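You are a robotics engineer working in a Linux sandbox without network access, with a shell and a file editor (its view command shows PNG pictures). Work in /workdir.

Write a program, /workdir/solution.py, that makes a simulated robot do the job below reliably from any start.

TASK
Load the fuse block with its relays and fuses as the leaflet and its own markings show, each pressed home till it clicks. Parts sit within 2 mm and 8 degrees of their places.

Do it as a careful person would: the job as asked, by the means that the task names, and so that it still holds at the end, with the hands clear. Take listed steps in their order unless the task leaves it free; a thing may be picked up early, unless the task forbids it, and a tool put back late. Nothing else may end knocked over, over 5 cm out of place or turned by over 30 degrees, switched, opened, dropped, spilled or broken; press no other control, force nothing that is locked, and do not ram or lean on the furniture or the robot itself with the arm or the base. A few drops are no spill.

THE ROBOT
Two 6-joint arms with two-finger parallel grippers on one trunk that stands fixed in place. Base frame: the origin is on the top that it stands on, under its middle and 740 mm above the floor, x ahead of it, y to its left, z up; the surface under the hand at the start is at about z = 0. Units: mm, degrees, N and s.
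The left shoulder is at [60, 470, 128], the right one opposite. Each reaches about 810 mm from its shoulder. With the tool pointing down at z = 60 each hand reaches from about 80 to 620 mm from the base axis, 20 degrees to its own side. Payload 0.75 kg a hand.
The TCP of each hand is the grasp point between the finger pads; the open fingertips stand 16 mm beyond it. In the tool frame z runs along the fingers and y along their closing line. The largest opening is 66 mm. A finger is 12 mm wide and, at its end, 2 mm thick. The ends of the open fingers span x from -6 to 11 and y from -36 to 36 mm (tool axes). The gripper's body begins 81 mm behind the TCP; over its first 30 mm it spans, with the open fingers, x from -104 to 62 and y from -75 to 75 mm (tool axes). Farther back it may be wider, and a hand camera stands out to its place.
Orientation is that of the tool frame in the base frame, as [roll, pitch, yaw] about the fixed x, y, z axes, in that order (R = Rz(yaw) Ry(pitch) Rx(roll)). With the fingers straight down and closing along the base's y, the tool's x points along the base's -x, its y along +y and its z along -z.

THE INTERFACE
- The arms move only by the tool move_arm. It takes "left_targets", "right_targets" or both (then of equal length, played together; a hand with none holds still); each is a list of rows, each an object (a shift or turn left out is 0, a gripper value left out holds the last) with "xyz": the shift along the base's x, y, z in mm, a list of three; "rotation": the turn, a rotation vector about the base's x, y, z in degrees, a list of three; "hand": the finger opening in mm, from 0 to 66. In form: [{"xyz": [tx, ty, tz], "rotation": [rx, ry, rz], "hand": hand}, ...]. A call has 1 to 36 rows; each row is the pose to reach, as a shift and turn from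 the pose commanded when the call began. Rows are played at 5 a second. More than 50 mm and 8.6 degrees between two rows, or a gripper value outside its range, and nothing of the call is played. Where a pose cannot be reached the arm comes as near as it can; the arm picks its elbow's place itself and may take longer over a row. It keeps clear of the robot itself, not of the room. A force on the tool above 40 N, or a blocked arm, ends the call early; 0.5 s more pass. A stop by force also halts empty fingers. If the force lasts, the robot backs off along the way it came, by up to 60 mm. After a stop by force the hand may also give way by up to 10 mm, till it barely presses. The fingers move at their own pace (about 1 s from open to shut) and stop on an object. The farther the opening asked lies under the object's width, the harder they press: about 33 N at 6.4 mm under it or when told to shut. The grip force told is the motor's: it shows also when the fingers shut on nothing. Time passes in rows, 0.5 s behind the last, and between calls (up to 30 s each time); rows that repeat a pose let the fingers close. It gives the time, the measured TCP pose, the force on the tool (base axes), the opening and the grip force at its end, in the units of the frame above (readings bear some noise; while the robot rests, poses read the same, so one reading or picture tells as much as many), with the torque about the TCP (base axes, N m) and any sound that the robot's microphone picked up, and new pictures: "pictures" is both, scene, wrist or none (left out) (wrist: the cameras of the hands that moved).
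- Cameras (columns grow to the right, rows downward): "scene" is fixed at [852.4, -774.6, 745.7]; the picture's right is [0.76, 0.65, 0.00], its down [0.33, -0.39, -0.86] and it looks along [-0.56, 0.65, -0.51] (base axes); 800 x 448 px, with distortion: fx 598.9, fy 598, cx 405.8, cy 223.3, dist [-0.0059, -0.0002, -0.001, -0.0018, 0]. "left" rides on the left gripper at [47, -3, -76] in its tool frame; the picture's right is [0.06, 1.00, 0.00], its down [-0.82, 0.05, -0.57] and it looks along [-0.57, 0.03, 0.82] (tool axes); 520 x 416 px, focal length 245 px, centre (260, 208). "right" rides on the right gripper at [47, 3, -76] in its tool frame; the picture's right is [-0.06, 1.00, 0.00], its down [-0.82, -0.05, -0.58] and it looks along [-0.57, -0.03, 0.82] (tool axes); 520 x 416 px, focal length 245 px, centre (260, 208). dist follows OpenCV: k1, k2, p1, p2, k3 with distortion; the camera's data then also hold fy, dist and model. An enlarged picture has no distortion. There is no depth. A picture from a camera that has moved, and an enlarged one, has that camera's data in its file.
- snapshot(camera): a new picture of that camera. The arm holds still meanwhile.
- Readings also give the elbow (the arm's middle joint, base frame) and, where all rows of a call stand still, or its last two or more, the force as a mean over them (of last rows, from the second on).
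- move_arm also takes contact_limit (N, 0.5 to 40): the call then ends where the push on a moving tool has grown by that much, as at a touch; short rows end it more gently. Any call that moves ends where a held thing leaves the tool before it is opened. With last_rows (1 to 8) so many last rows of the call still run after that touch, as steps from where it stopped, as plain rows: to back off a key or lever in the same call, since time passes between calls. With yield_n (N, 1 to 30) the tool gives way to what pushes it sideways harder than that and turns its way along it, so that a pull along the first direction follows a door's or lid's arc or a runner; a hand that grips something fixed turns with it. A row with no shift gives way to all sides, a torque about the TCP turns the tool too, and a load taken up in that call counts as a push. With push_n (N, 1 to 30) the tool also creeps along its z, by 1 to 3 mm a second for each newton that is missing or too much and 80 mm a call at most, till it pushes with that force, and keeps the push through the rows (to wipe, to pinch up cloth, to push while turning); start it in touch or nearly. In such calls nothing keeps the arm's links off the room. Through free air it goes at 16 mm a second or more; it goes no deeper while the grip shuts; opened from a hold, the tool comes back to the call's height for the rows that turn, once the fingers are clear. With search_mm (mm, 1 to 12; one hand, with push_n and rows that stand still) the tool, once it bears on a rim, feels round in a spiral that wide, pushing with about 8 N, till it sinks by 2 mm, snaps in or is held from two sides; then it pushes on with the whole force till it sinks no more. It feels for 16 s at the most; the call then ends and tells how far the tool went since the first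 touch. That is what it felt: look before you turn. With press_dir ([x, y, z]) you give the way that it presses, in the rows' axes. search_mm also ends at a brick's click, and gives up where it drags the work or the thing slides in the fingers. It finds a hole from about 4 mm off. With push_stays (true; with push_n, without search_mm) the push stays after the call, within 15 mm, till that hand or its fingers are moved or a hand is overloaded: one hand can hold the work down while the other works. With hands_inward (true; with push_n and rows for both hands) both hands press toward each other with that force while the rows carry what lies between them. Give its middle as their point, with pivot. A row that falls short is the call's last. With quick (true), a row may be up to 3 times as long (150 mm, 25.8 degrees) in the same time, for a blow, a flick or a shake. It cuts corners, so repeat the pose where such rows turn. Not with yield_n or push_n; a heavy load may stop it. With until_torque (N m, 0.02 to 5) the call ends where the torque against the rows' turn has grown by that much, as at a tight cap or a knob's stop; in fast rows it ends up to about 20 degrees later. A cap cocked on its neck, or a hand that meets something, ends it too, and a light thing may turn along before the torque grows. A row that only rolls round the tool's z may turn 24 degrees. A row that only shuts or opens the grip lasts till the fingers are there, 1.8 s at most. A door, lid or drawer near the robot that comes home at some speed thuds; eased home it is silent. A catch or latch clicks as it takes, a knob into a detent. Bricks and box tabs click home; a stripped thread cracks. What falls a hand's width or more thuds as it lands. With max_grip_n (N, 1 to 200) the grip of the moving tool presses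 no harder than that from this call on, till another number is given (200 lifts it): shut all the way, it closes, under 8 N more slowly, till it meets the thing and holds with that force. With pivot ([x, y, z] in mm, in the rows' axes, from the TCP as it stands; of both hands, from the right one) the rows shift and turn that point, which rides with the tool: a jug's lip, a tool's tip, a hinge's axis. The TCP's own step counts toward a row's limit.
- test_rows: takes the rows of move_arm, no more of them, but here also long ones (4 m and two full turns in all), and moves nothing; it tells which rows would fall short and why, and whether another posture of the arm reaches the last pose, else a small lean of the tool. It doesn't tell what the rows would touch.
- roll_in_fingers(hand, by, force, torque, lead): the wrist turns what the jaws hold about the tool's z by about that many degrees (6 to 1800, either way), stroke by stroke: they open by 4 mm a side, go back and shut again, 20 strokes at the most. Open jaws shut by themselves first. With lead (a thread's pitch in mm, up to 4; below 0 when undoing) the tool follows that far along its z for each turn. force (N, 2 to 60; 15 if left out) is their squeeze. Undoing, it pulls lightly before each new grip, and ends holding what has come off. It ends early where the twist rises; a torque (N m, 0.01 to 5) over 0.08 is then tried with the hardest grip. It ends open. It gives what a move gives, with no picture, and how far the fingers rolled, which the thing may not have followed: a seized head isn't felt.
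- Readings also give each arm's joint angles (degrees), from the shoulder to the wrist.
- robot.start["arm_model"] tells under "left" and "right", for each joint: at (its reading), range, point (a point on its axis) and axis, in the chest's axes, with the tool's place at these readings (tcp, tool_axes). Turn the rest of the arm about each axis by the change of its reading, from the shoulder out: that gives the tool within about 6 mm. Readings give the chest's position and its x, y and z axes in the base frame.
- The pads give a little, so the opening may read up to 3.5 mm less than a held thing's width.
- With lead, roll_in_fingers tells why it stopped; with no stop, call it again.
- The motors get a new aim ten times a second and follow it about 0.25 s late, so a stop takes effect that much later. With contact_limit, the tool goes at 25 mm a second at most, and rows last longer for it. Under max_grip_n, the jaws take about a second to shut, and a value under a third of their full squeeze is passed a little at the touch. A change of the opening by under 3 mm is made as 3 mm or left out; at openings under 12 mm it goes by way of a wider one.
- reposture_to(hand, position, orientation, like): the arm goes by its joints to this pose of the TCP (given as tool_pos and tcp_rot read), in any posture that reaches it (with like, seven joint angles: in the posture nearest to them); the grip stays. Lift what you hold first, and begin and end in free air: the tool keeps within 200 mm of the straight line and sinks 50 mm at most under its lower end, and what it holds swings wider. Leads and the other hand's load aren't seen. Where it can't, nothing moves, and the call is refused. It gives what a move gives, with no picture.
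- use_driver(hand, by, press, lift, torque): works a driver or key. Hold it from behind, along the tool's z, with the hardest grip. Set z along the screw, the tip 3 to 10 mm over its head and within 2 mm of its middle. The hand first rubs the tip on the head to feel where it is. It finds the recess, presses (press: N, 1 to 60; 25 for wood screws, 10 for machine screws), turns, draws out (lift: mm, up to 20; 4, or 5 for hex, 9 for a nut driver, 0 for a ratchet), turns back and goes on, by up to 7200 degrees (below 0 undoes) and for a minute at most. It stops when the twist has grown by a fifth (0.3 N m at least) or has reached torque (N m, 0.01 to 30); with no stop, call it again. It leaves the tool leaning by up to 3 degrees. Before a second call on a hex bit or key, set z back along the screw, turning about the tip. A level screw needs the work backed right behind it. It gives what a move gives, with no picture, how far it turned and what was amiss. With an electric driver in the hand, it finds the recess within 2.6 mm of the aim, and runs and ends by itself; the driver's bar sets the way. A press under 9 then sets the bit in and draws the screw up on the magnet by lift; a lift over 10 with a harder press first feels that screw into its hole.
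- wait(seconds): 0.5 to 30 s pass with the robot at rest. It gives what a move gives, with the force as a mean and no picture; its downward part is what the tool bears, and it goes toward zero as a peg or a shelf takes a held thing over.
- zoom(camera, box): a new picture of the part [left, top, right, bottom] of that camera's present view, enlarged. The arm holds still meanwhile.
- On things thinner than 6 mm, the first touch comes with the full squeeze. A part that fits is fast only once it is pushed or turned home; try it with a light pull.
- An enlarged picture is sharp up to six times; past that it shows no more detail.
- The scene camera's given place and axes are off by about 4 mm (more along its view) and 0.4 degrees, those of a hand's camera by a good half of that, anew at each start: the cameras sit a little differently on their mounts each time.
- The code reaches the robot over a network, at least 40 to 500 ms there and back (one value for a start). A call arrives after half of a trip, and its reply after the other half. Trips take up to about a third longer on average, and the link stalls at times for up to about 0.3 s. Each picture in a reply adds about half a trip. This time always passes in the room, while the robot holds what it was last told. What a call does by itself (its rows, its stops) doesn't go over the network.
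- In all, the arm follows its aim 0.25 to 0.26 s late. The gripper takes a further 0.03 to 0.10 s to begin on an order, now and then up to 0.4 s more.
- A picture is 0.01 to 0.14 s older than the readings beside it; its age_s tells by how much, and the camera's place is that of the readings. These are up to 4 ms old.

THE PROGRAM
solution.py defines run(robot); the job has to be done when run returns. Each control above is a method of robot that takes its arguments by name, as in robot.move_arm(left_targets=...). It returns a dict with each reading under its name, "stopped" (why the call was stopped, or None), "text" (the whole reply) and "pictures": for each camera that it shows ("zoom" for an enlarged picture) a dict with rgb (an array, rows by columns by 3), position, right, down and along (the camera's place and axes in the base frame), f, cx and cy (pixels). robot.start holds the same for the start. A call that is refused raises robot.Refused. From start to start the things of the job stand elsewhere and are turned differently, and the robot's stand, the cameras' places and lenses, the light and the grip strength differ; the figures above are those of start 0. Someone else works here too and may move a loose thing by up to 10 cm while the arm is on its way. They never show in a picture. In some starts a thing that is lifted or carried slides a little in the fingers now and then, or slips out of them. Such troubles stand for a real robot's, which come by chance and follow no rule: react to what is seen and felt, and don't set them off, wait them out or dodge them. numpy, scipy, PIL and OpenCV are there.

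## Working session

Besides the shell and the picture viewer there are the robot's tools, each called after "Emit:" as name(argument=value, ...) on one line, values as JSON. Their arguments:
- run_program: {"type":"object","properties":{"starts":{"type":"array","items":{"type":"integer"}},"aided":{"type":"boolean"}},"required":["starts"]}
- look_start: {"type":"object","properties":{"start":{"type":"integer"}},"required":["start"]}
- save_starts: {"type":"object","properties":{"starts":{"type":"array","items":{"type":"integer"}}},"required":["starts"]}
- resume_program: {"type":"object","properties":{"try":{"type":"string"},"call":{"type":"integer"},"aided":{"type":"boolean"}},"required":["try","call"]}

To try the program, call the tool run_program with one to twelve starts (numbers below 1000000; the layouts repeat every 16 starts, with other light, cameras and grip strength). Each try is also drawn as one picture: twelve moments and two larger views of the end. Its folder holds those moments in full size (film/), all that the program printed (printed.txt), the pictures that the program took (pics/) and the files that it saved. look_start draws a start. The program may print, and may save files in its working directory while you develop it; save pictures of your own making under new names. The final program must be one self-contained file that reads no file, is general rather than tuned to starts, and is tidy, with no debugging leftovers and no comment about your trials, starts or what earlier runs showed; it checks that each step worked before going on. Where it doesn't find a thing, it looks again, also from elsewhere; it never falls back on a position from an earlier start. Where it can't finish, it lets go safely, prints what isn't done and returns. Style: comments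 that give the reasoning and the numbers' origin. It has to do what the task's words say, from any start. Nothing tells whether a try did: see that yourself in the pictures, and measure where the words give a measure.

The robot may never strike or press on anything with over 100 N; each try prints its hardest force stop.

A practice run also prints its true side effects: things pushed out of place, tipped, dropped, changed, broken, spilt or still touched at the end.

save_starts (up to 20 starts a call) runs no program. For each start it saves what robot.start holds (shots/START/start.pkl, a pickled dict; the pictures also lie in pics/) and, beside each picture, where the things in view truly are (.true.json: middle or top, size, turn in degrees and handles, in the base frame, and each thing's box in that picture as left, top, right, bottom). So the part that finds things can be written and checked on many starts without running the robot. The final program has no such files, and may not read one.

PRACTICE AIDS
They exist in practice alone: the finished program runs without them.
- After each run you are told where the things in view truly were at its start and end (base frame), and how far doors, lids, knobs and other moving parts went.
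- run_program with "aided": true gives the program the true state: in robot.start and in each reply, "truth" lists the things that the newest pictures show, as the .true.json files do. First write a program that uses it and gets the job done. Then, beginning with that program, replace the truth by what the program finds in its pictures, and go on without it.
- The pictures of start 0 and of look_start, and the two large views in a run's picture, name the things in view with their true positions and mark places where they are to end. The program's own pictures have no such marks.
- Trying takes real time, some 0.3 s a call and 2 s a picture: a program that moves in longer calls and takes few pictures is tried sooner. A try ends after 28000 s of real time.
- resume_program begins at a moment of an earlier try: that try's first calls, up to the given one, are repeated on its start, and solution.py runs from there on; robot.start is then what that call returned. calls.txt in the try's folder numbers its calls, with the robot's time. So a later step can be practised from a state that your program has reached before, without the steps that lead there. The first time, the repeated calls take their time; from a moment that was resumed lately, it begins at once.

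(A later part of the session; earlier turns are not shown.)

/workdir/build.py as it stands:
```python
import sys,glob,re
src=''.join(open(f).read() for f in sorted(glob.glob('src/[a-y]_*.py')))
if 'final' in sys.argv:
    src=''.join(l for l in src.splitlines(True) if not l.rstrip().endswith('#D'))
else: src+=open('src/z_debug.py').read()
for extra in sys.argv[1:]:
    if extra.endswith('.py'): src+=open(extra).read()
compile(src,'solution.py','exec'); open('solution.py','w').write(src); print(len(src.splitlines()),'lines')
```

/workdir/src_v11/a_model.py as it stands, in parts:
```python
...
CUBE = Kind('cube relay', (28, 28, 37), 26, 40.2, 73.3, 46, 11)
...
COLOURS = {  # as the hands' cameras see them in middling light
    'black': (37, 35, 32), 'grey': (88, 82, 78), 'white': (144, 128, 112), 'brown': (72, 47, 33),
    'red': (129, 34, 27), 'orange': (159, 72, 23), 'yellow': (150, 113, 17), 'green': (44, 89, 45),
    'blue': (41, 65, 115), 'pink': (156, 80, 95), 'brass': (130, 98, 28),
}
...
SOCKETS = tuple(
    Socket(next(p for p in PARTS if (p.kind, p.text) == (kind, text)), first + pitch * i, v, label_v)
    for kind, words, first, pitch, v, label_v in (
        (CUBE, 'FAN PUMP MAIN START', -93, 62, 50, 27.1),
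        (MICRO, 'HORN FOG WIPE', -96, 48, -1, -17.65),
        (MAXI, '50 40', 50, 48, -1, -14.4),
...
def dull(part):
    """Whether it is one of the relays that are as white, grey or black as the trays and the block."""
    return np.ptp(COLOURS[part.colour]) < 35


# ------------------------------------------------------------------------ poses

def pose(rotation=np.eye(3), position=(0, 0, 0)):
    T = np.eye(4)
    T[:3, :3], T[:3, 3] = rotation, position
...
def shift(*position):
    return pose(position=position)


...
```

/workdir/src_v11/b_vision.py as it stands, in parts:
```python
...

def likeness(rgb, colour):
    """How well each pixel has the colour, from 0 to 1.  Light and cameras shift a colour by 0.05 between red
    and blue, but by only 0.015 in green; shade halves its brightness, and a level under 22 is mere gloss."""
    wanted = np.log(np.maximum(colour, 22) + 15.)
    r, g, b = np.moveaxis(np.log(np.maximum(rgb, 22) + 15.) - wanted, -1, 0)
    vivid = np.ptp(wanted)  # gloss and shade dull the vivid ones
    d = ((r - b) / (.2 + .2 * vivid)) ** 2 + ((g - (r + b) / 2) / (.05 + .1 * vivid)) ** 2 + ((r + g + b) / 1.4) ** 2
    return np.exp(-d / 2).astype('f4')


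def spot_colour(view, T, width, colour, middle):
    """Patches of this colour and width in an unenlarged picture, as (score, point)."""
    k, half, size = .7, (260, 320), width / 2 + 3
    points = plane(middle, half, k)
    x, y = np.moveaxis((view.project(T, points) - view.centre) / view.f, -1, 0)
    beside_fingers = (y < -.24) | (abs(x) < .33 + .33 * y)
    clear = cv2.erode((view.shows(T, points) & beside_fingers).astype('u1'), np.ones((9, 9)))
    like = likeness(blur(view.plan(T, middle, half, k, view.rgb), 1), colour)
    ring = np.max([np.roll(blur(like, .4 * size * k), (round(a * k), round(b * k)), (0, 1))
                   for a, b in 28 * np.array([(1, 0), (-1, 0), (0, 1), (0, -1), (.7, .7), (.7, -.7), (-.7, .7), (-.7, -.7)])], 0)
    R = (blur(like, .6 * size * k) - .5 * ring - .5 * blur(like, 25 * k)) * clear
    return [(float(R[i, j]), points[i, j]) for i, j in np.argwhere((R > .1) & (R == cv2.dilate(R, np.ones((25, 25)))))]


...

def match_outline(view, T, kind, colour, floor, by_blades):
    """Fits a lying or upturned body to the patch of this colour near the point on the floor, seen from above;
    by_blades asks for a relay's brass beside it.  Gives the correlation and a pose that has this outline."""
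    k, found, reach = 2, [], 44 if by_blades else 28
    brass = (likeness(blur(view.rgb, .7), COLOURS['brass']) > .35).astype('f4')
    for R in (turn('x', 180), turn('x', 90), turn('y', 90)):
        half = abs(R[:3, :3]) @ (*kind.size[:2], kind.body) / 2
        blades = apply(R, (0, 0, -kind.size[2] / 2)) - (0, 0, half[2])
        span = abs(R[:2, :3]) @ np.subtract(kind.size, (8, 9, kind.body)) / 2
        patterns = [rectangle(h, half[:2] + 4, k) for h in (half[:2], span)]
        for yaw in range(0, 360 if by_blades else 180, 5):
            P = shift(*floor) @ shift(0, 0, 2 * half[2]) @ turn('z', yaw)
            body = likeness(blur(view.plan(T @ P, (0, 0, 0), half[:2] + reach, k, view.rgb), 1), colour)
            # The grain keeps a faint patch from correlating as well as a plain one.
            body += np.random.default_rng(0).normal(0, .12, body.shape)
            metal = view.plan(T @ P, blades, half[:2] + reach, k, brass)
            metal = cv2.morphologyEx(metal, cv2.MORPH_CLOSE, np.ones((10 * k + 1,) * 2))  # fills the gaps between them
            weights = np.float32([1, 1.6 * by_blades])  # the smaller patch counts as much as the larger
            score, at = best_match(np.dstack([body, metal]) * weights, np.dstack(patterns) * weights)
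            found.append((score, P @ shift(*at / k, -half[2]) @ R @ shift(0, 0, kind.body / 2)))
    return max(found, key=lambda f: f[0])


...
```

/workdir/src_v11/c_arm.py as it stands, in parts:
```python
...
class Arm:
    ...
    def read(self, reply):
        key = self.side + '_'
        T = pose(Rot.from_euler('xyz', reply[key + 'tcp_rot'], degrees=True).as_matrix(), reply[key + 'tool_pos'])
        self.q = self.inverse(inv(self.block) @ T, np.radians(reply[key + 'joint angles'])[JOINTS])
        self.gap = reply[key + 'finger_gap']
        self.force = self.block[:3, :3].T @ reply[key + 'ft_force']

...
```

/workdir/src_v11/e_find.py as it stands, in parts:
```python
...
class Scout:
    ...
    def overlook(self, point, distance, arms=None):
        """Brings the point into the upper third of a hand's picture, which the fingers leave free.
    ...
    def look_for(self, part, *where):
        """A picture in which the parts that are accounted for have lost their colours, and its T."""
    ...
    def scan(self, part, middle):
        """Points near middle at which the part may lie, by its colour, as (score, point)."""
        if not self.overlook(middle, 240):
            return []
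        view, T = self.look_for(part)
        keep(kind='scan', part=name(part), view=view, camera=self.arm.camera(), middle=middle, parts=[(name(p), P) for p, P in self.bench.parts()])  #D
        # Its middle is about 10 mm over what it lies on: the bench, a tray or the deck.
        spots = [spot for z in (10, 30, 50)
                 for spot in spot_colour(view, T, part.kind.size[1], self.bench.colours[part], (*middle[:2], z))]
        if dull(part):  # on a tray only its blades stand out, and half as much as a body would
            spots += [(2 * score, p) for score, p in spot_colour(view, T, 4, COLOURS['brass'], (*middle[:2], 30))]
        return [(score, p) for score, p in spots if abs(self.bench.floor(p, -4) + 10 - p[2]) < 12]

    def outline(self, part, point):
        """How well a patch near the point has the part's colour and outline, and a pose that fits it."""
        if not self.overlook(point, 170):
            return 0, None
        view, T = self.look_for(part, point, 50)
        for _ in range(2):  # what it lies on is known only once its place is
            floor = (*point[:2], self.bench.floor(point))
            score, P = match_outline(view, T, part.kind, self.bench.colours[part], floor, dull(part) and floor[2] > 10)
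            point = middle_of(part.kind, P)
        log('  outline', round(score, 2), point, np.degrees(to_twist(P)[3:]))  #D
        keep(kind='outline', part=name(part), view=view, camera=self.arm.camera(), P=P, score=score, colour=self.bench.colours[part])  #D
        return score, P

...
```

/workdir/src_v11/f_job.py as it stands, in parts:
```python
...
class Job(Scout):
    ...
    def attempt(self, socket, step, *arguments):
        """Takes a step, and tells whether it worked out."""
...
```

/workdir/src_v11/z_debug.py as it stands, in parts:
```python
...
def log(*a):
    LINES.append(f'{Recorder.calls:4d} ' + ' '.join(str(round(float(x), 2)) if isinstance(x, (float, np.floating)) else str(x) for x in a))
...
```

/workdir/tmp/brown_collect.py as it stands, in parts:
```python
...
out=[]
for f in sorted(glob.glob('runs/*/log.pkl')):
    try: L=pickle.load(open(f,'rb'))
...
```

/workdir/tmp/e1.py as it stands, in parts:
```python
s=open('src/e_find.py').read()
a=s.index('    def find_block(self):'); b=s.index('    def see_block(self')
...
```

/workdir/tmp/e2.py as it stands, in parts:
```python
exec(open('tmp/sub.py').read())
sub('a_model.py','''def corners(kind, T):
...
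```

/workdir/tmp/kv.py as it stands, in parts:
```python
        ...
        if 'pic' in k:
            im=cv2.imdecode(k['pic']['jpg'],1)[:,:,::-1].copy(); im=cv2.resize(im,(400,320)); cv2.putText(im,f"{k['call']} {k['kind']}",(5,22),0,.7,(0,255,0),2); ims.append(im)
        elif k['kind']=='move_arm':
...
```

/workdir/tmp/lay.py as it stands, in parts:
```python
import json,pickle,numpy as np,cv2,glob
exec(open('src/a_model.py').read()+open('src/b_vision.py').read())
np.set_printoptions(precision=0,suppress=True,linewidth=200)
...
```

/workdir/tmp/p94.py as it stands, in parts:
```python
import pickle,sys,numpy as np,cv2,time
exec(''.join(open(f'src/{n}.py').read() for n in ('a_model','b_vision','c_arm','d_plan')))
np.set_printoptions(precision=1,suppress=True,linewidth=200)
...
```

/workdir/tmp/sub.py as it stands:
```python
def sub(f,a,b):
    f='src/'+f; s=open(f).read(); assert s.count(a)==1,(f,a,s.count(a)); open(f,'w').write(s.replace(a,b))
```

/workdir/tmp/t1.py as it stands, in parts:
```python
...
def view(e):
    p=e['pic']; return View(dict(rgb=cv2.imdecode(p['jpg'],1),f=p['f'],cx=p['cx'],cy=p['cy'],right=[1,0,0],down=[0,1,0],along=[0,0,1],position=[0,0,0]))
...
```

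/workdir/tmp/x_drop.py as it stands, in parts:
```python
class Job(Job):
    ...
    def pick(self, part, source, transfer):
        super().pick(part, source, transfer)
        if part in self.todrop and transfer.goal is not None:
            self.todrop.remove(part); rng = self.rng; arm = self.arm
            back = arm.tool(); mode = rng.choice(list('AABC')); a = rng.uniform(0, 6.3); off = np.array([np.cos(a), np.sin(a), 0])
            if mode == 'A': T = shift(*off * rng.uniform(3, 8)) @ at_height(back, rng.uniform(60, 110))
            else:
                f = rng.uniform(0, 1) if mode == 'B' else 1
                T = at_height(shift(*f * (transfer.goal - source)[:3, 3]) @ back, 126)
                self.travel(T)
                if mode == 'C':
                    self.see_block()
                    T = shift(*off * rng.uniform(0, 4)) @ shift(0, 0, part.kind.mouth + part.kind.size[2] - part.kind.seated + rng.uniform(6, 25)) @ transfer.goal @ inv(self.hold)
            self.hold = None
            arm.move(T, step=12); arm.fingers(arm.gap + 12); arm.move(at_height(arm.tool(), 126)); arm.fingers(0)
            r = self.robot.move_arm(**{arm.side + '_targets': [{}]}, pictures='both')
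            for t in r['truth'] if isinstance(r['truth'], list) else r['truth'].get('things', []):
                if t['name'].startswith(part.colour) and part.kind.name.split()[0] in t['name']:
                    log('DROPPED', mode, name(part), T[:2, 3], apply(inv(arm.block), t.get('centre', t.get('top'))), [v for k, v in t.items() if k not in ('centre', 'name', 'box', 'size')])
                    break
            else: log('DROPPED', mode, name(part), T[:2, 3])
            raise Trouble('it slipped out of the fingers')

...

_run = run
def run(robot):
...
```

View /workdir/tmp/m1.png

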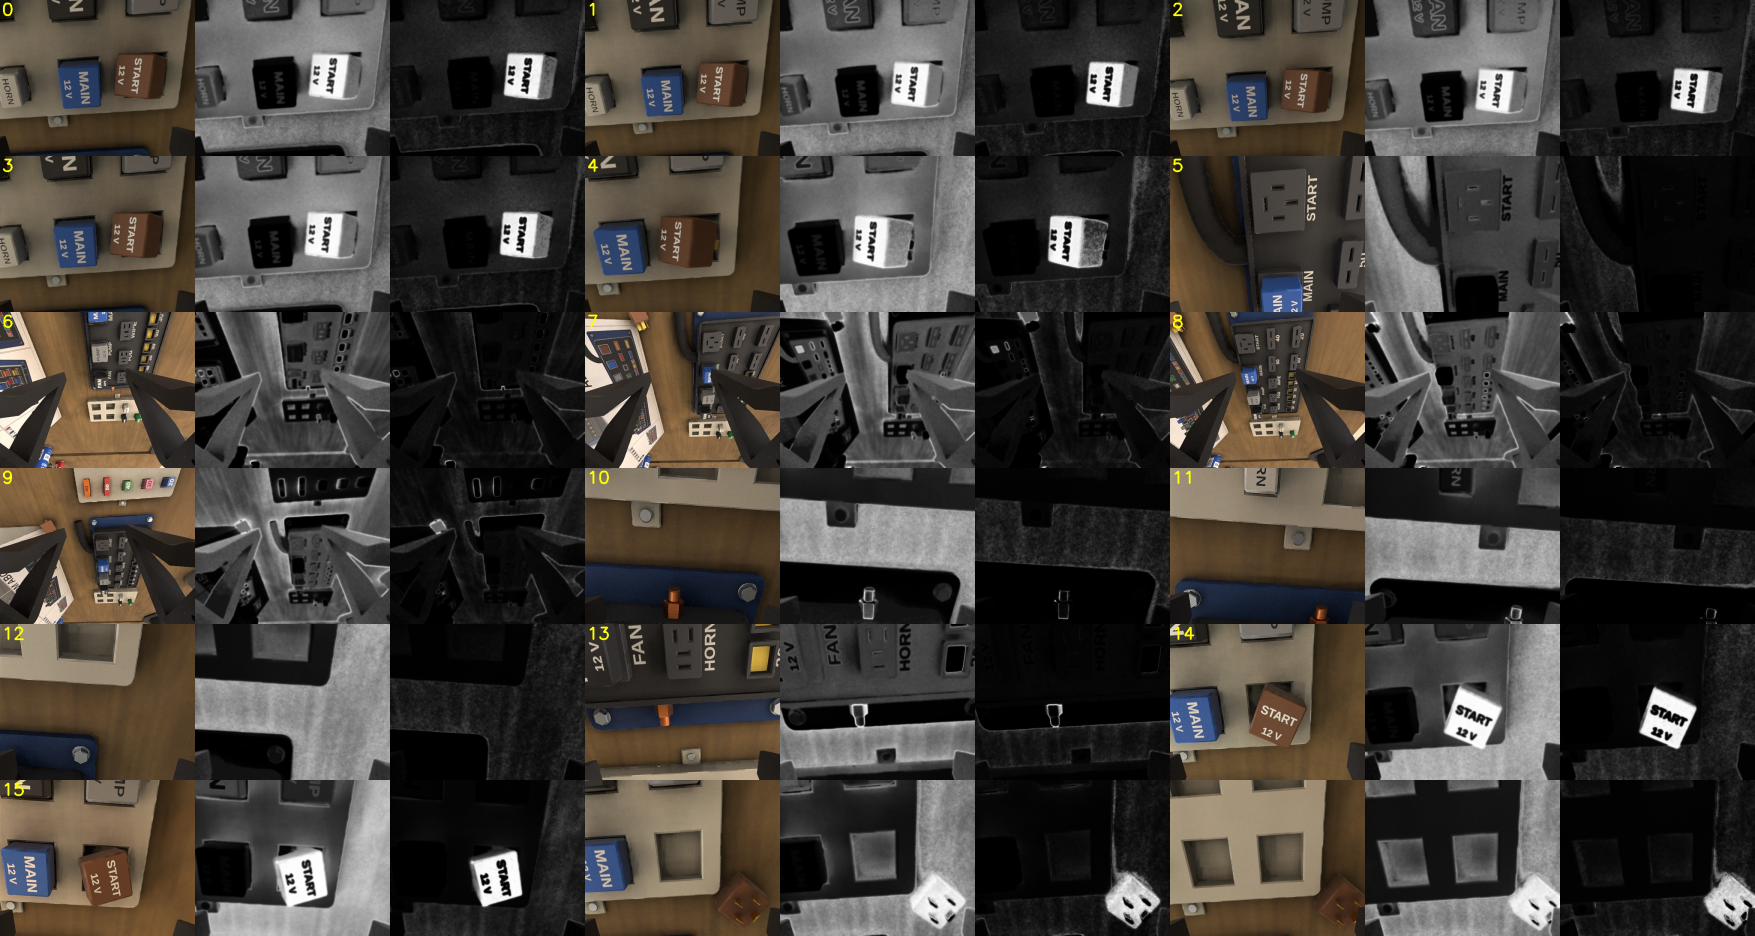

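```bash
cd /workdir && python - <<'E'
exec(open('tmp/sub.py').read())
sub('a_model.py','''    return np.ptp(COLOURS[part.colour]) < 35
''','''    return np.ptp(COLOURS[part.colour]) < 35


def woody(part):
    """Whether the bench's wood and the shade in an empty pocket come near its colour."""
    return part.colour == 'brown'
''')
sub('b_vision.py','def likeness(rgb, colour):','def likeness(rgb, colour, strict=False):')
sub('b_vision.py','vivid = np.ptp(wanted)  # gloss','vivid = 0 if strict else np.ptp(wanted)  # gloss')
sub('b_vision.py','def spot_colour(view, T, width, colour, middle):','def spot_colour(view, T, width, colour, middle, strict=False):')
sub('b_vision.py','half, k, view.rgb), 1), colour)\n    ring','half, k, view.rgb), 1), colour, strict)\n    ring')
sub('b_vision.py','def match_outline(view, T, kind, colour, floor, by_blades):','def match_outline(view, T, part, colour, floor, by_blades):')
sub('b_vision.py','k, found, reach = 2, [], 44 if by_blades else 28','k, kind, found, reach = 2, part.kind, [], 44 if by_blades else 28')
sub('b_vision.py','half[:2] + reach, k, view.rgb), 1), colour)','half[:2] + reach, k, view.rgb), 1), colour, woody(part))')
sub('e_find.py','''        view, T = self.look_for(part)
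''','''        view, T = self.look_for(part)
        width, colour = part.kind.size[1], self.bench.colours[part]
''')
sub('e_find.py','''        spots = [spot for z in (10, 30, 50)
                 for spot in spot_colour(view, T, part.kind.size[1], self.bench.colours[part], (*middle[:2], z))]''',
'''        spots = [spot for z in (10, 30, 50) for spot in spot_colour(view, T, width, colour, (*middle[:2], z), woody(part))]''')
sub('e_find.py','match_outline(view, T, part.kind, self','match_outline(view, T, part, self')
E
diff -r src src_v11 | grep -c '^<'
cat > tmp/x_112.py <<'E'


class Job(Job):
    def load(self, sockets):
        if not self.bench.done:
            self.bench.pockets.append((CUBE, shift(-223, 73, 40.2)))
            self.attempt(SOCKETS[3], self.search, np.array([-223., 73, 50]))
            super().load(sockets)
E
python build.py tmp/x_112.py tmp/x_res.py
```

```text
15
1789 lines
```

Emit:
resume_program(try="057_start112", call=56)

```text
start 112: the program ran to its end; ended at 775 s after 328 calls; force stops 0; side effects: none; picture: runs/059_start112/film.png
truly, at the start (base frame, mm): black cube relay middle [127.0, -294.0, 22.0], turned 89.0 degrees; grey cube relay middle [77.0, -292.0, 22.0], turned 89.0 degrees; blue cube relay middle [128.0, -240.0, 22.0], turned 89.0 degrees; brown cube relay middle [78.0, -238.0, 22.0], turned 89.0 degrees; white micro relay middle [178.0, -241.0, 22.0], turned 89.0 degrees; green micro relay middle [227.0, -296.0, 22.0], turned 89.0 degrees; black micro relay middle [177.0, -295.0, 22.0], turned 89.0 degrees; red maxi fuse middle [124.0, 207.0, 20.0], turned 89.0 degrees; orange maxi fuse middle [84.0, 208.0, 20.0], turned 89.0 degrees; yellow maxi fuse middle [125.0, 261.0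, 20.0], turned 89.0 degrees; blue maxi fuse middle [85.0, 262.0, 20.0], turned 89.0 degrees; pink cartridge fuse middle [204.0, 205.0, 24.0], turned 89.0 degrees; green cartridge fuse middle [164.0, 206.0, 24.0], turned 89.0 degrees; blue cartridge fuse middle [244.0, 204.0, 24.0], turned 89.0 degrees; red cartridge fuse middle [165.0, 260.0, 24.0], turned 89.0 degrees; yellow cartridge fuse middle [245.0, 258.0, 24.0], turned 89.0 degrees
truly, at the end (base frame, mm): 
brown cube relay START: it was not found
brown cube relay START: it was not found
Not done: the brown cube relay START is not home in its socket.
Not done: the white micro relay HORN is not home in its socket.
Not done: the green micro relay FOG is not home in its socket.
Not done: the black micro relay WIPE is not home in its socket.
Not done: the red maxi fuse 50 is not home in its socket.
Not done: the orange maxi fuse 40 is not home in its socket.
Not done: the blue maxi fuse 60 is not home in its socket.
Not done: the yellow maxi fuse 20 is not home in its socket.
Not done: the pink cartridge fuse 30 is not home in its socket.
Not done: the green cartridge fuse 40 is not home in its socket.
Not done: the blue cartridge fuse 20 is not home in its socket.
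Not done: the red cartridge fuse 50 is not home in its socket.
Not done: the yellow cartridge fuse 60 is not home in its socket.
Not done: the pink cartridge fuse 30 is not home in its socket.
```

```bash
cd /workdir && grep -v "deck\|held\|hover\|grip miss\|  part\|stock\|press" runs/059_start112/log.txt | cut -c1-200 | head -70; cat > tmp/showk.py <<'E'
import pickle,sys,numpy as np,cv2
exec(''.join(open(f'src/{n}.py').read() for n in ('a_model','b_vision')))
L=pickle.load(open(sys.argv[1]+'/log.pkl','rb')); a,b=int(sys.argv[2]),int(sys.argv[3]); t=[]
for k in L:
    if k.get('kind') in ('outline','scan','orbit') and a<=k['call']<=b:
        im=cv2.imdecode(k['pic']['jpg'],1)[:,:,::-1].copy(); im=cv2.resize(im,(390,312),interpolation=cv2.INTER_AREA)
        cv2.putText(im,f"{k['call']} {k['kind']}",(5,300),0,.7,(0,255,255),2); t.append(im)
t=t[:20]
while len(t)%5: t.append(0*t[0])
cv2.imwrite('tmp/m0.png',np.vstack([np.hstack(t[i:i+5]) for i in range(0,len(t),5)]))
E
python tmp/showk.py runs/059_start112 0 140
```

```text
   7 confirm scene 45
  39 SEARCH brown cube relay START [-223.   73.   50.]
  44   outline 0.16 [-228.9    70.76   32.5 ] [-3.93 89.94  3.93]
  49   read at [-223.    73.    30.5] 0 [-156.61  -45.27  179.07] [  37.43 -160.26  -50.34]
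  51   read at [-223.    73.    30.5] 0 [-291.87  -44.82  181.98] [ 47.38 155.81  49.18]
  53   read at [-223.    73.    30.5] 0 [-359.62   75.36  180.96] [110.   103.8   32.83]
  61   spot 0.4 [-187.29  114.43   10.  ]
  63   outline 0.2 [-213.89  112.68   14.  ] [-124.72    5.45  124.72]
  68   read at [-187.29  114.43   10.  ] 0 [-120.29   -4.07  176.98] [  37.55 -159.49  -50.64]
  70   read at [-187.29  114.43   10.  ] 0 [-258.04   -3.25  180.48] [ 47.09 156.33  49.66]
  79   move miss [ 2.08  0.11 -6.13] [-0.14 -0.73 -0.04  0.2   0.49  0.09] [1 1 0 1 1 1]
 121   spot 0.34 [-127.14  168.57   10.  ]
 129   read at [-127.14  168.57   10.  ] 0 [-198.52   50.72  179.98] [ 46.97 155.64  48.95]
 129 TROUBLE it was not found
 133 == blue cube relay MAIN right lean 0.0 goal [31.  50.  73.3  0.   0.   0. ]
 164   no click, tips -6.15 [ 0.48 -0.05 -5.24] [0.1  0.36 0.18]
 167   !  ['heard: snap'] [ 0.92 -1.28 20.  ] 26.9
 172   result blue cube relay MAIN clicked True proud -0.13
 174 == grey cube relay PUMP right lean 0.0 goal [-31.   50.   73.3   0.    0.    0. ]
 186   move miss [-1.52 -3.88 -4.08] [ 0.53 -0.35 -0.29  0.01  0.06  0.2 ] [0 1 0 0 1 0]
 195   !  ['the right tool went since the first touch: [0.2, -0.3, -4.0]'] [ 2.92 -1.05  2.2 ] 26.9
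 199   no click, tips -7.25 [ 0.46 -0.02 -6.76] [0.14 0.8  0.6 ]
 202   !  ['heard: snap'] [ 3.73 -1.63 18.7 ] 26.9
 207   result grey cube relay PUMP clicked True proud 0.1
 209 == black cube relay FAN right lean 0.0 goal [-93.   50.   73.3   0.    0.    0. ]
 230   !  ['the right tool went since the first touch: [-0.8, -0.1, -3.0]'] [ 8.87 -8.94 12.4 ] 26.9
 234   no click, tips -7.4 [ 0.78 -0.4  -7.41] [ 0.14  0.46 -0.05]
 237   !  ['heard: snap'] [ 3.11 -0.24 17.4 ] 26.9
 242   result black cube relay FAN clicked True proud 0.08
 242 SEARCH brown cube relay START None
 275   move miss [ 0.56 -3.92 -4.66] [ 0.64 -0.56 -0.15 -0.14  0.24  0.63] [0 1 1 1 0 0]
 283   move miss [1.98 1.81 4.22] [ 0.56  0.86  0.48 -0.03 -0.68  0.45] [0 1 0 1 1 0]
 298   move miss [ 2.29  3.1  -6.3 ] [-0.39 -0.01 -1.21 -0.09  0.83 -0.26] [1 1 0 1 1 1]
 303   move miss [-1.17  2.16  8.14] [-0.22  0.86  0.15 -0.15 -0.08  0.03] [1 0 1 1 0 0]
 306   move miss [2.5  2.71 4.31] [-0.18  1.21 -0.82  0.4   0.2  -0.41] [0 0 1 0 0 0]
 311   spot 0.4 [-127.14  168.57   10.  ]
 319   read at [-127.14  168.57   10.  ] 0 [-195.11   52.74  180.24] [ 46.8  156.05  49.36]
 319 TROUBLE it was not found
```

View /workdir/tmp/m0.png

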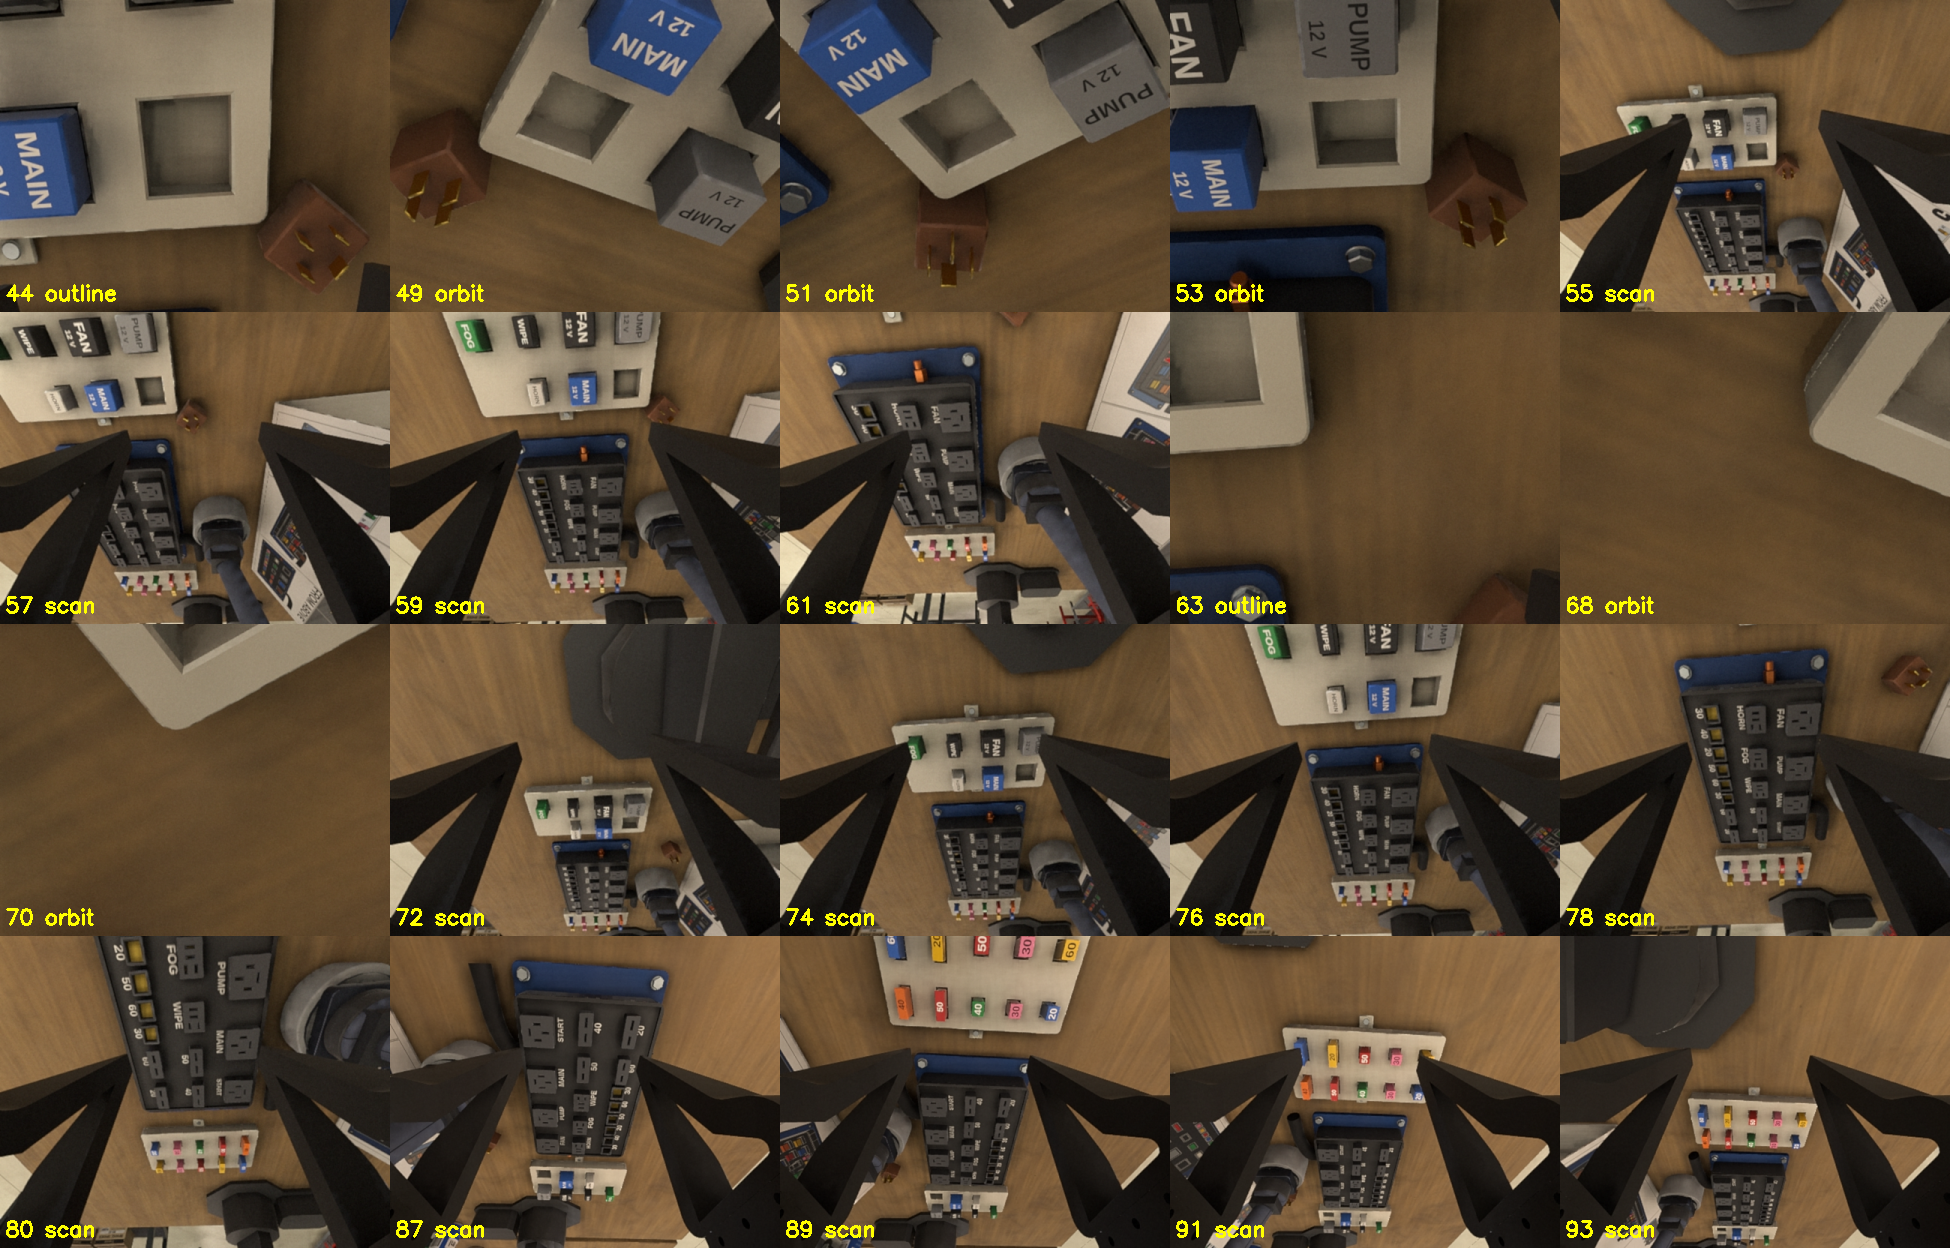

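```bash
cd /workdir && python - <<'E'
exec(open('tmp/sub.py').read())
sub('e_find.py','''        if not self.overlook(point, 170):
''','''        # By the leaflet or the trunk there is room only for a look from the block's side.
        if not any(self.overlook(point - (0, aside * np.sign(point[1]), 0), 170) for aside in (0, 30, 60, 90)):
''')
E
python build.py tmp/x_112.py tmp/x_res.py
```

```text
1790 lines
```

Emit:
resume_program(try="057_start112", call=56)

```text
start 112: the program ran to its end; ended at 871 s after 377 calls; force stops 0; side effects: none; picture: runs/060_start112/film.png
truly, at the start (base frame, mm): black cube relay middle [127.0, -294.0, 22.0], turned 89.0 degrees; grey cube relay middle [77.0, -292.0, 22.0], turned 89.0 degrees; blue cube relay middle [128.0, -240.0, 22.0], turned 89.0 degrees; brown cube relay middle [78.0, -238.0, 22.0], turned 89.0 degrees; white micro relay middle [178.0, -241.0, 22.0], turned 89.0 degrees; green micro relay middle [227.0, -296.0, 22.0], turned 89.0 degrees; black micro relay middle [177.0, -295.0, 22.0], turned 89.0 degrees; red maxi fuse middle [124.0, 207.0, 20.0], turned 89.0 degrees; orange maxi fuse middle [84.0, 208.0, 20.0], turned 89.0 degrees; yellow maxi fuse middle [125.0, 261.0, 20.0], turned 89.0 degrees; blue maxi fuse middle [85.0, 262.0, 20.0], turned 89.0 degrees; pink cartridge fuse middle [204.0, 205.0, 24.0], turned 89.0 degrees; green cartridge fuse middle [164.0, 206.0, 24.0], turned 89.0 degrees; blue cartridge fuse middle [244.0, 204.0, 24.0], turned 89.0 degrees; red cartridge fuse middle [165.0, 260.0, 24.0], turned 89.0 degrees; yellow cartridge fuse middle [245.0, 258.0, 24.0], turned 89.0 degrees
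truly, at the end (base frame, mm): black cube relay middle [102.0, -109.0, 55.0], turned 88.0 degrees; grey cube relay middle [104.0, -47.0, 55.0], turned 89.0 degrees; blue cube relay middle [105.0, 15.0, 55.0], turned 89.0 degrees; brown cube relay middle [107.0, 77.0, 55.0], turned 88.0 degrees; white micro relay middle [178.0, -241.0, 22.0], turned 89.0 degrees; green micro relay middle [227.0, -296.0, 22.0], turned 89.0 degrees; black micro relay middle [177.0, -295.0, 22.0], turned 89.0 degrees; red maxi fuse middle [124.0, 207.0, 20.0], turned 89.0 degrees; orange maxi fuse middle [84.0, 208.0, 20.0], turned 89.0 degrees; pink cartridge fuse middle [204.0, 205.0, 24.0], turned 89.0 degrees; green cartridge fuse middle [164.0, 206.0, 24.0], turned 89.0 degrees; blue cartridge fuse middle [244.0, 204.0, 24.0], turned 89.0 degrees; red cartridge fuse middle [165.0, 260.0, 24.0], turned 89.0 degrees; yellow cartridge fuse middle [245.0, 258.0, 24.0], turned 89.0 degrees
Not done: the white micro relay HORN is not home in its socket.
Not done: the green micro relay FOG is not home in its socket.
Not done: the black micro relay WIPE is not home in its socket.
Not done: the red maxi fuse 50 is not home in its socket.
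Not done: the orange maxi fuse 40 is not home in its socket.
Not done: the blue maxi fuse 60 is not home in its socket.
Not done: the yellow maxi fuse 20 is not home in its socket.
Not done: the pink cartridge fuse 30 is not home in its socket.
Not done: the green cartridge fuse 40 is not home in its socket.
Not done: the blue cartridge fuse 20 is not home in its socket.
Not done: the red cartridge fuse 50 is not home in its socket.
Not done: the yellow cartridge fuse 60 is not home in its socket.
Not done: the pink cartridge fuse 30 is not home in its socket.
```

```bash
cd /workdir && grep -v "deck\|held\|hover\|  part\|stock\|press" runs/060_start112/log.txt | cut -c1-200 | head -90; python tmp/showk.py runs/060_start112 56 400
```

```text
   7 confirm scene 45
  39 SEARCH brown cube relay START [-223.   73.   50.]
  44   outline 0.15 [-228.89   70.77   32.5 ] [-3.93 89.94  3.93]
  49   read at [-223.    73.    30.5] 0 [-157.24  -45.05  178.06] [  37.63 -160.15  -50.36]
  51   read at [-223.    73.    30.5] 0 [-292.97  -44.73  181.31] [ 46.97 155.58  49.38]
  53   read at [-223.    73.    30.5] 0 [-359.67   73.97  181.27] [109.81 103.99  32.69]
  61   spot 0.36 [-188.71  115.86   10.  ]
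  63   outline 0.21 [-215.2   112.86   14.  ] [ 0. 90.  0.]
  68   read at [-188.71  115.86   10.  ] 0 [-121.2    -2.11  177.56] [  37.44 -159.53  -50.39]
  70   read at [-188.71  115.86   10.  ] 0 [-260.31   -1.87  181.22] [ 47.5  155.89  49.51]
  79   move miss [ 1.85 -0.2  -4.84] [ 0.05 -0.58 -0.02 -0.15  0.44 -0.11] [1 1 0 1 1 1]
 114   move miss [2.93 0.5  4.88] [ 0.15  0.82 -0.39  0.06 -0.17  0.28] [0 0 1 1 0 0]
 121   spot 0.28 [-127.14  167.14   10.  ]
 128   outline 0.66 [-131.86  161.28   14.  ] [-35.18  84.92  35.18]
 130   read at [-131.86  161.28   14.  ] 0 [-201.92   44.12  180.68] [ 46.8  155.52  49.05]
 132 == blue cube relay MAIN right lean 0.0 goal [31.  50.  73.3  0.   0.   0. ]
 135   grip miss [ 1.19 -0.21 34.54]
 137   grip miss [-0.06 -1.04 24.3 ]
 139   grip miss [-0.02  0.64 -0.9 ]
 156   !  ['the right tool went since the first touch: [0.8, -1.6, -3.8]'] [1.89 5.94 5.3 ] 26.9
 160   no click, tips -6.58 [ 0.61 -0.06 -6.55] [ 0.19  0.07 -0.36]
 163   !  ['heard: snap'] [ 3.42 -1.14 19.  ] 26.9
 168   result blue cube relay MAIN clicked True proud -0.18
 170 == grey cube relay PUMP right lean 0.0 goal [-31.   50.   73.3   0.    0.    0. ]
 174   grip miss [ 2.53 -1.59 34.76]
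 176   grip miss [ 1.27  0.65 25.01]
 178   grip miss [ 2.34 -0.92  0.5 ]
 180   grip miss [ 0.36 -0.74 -0.94]
 203   no click, tips -4.65 [ 0.46 -0.15 -2.16] [ 0.25 -0.05  0.18]
 207   !  ['heard: snap'] [ 4.12 -0.82 19.3 ] 26.9
 212   result grey cube relay PUMP clicked True proud 0.14
 214 == black cube relay FAN right lean 0.0 goal [-93.   50.   73.3   0.    0.    0. ]
 218   grip miss [ 2.4  -3.16 35.72]
 220   grip miss [ 1.13 -0.24 25.22]
 222   grip miss [ 0.16 -0.23  0.38]
 226   move miss [-3.73 -0.86 -3.55] [ 0.21  0.15 -0.92 -0.05  0.32  0.18] [1 1 0 0 1 1]
 235   !  ['the right tool went since the first touch: [0.0, -0.1, -3.3]'] [ 3.72 -0.83  2.  ] 26.9
 239   no click, tips -7.41 [ 0.73 -0.09 -7.53] [ 0.53  0.27 -0.39]
 243   !  ['heard: snap'] [ 2.81 -0.45 18.  ] 26.9
 246   move miss [ 0.89 -1.6   5.35] [ 0.31  0.54  0.4  -0.15 -0.43  0.66] [0 0 0 0 1 0]
 248   result black cube relay FAN clicked True proud -0.91
 249 == brown cube relay START right lean 20.0 goal None
 255   grip miss [-1.27 -0.38 33.45]
 256   grip miss [ 1.24 -0.97 24.75]
 257   grip miss [ 0.28 -1.17 -3.18]
 271 SEARCH brown cube relay START [-241.16 -238.44   45.16]
 280   spot 0.27 [-238.3  -245.58   10.  ]
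 282   outline 0.86 [-238.59 -243.75   13.  ] [180.   0.   0.]
 284   read at [-238.59 -243.75   13.  ] 0 [-307.98 -361.39  180.37] [ 46.79 155.73  49.27]
 286   read at [-238.59 -243.75   13.  ] 0 [-377.08 -241.87  179.52] [110.01 103.43  32.64]
 288   read at [-238.59 -243.75   13.  ] 0 [-305.35 -123.    181.1 ] [141.61  32.89  10.52]
 290   read at [-238.59 -243.75   13.  ] 0.85 [-219.74 -237.84   16.54] [-70.45  67.32 -69.3 ]
 292   read at [-238.59 -243.75   13.  ] 0.96 [-215.58 -241.91   16.65] [-70.06  67.73 -69.21]
 292   FOUND [-8.15 -1.61] [-225.6  -243.48   14.  ] [-69.83  68.43 -68.43]
 294 == brown cube relay START right lean 44.0 goal [-222.33   20.17   40.2     0.      0.      0.  ]
 297   grip miss [-11.49  -2.64  35.55]
 299   grip miss [-1.12  0.8  22.7 ]
 301   grip miss [ 0.58  0.36 -3.22]
 306   move miss [  8.03 -10.54  -7.62] [-0.41  1.04 -2.32 -0.67  0.74 -1.29] [1 1 0 0 1 0]
 312   pocket 0.93 [1.15 0.51]
 323   !  ['the right tool went since the first touch: [-2.2, -5.2, -4.8]'] [-0.86  3.48  8.2 ] 26.7
 324   stood [ -2.84   0.37 -13.55]
 328 == brown cube relay START right lean 2.0 goal [93.  50.  73.3  0.   0.   0. ]
 334   grip miss [-0.26  1.5  31.99]
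 336   grip miss [-0.57 -1.48 23.19]
 338   grip miss [-0.02 -1.14 -0.62]
 342   move miss [ 0.52  3.56 -5.44] [-0.33 -0.62  0.1  -0.12  0.    0.17] [1 1 0 1 1 1]
 364   no click, tips -6.15 [-0.33 -0.25 -5.08] [-0.07  0.43 -0.07]
 366   !  ['heard: snap'] [ 2.41 -0.46 17.7 ] 26.9
 369   move miss [ 1.39 -0.24  4.99] [-0.03  0.19  0.6   0.15 -0.29 -0.15] [1 0 0 0 1 0]
 371   result brown cube relay START clicked True proud 0.51
```

```bash
cd /workdir && python - <<'E'
s=open('tmp/x_drop.py').read()
a=s.index('    def load(self'); b=s.index('_run = run')
s=s[:a]+'''    def load(self, sockets):
        if not hasattr(self, 'rng'):
            self.rng = np.random.default_rng(int(abs(self.robot.start['left_tool_pos'][0]) * 10))
            self.todrop = [SOCKETS[3].part]
        super().load([s for s in sockets if s == SOCKETS[3]])
        if len(sockets) == 17:
            print('OUTCOME', SOCKETS[3] in self.bench.done)


'''+s[b:]
s=s.replace("list('AABC')","list('ABBC')").replace("rng.uniform(3, 8)","rng.uniform(8, 20)")
open('tmp/x_brown.py','w').write(s)
E
python build.py tmp/x_brown.py
```

```text
1817 lines
```

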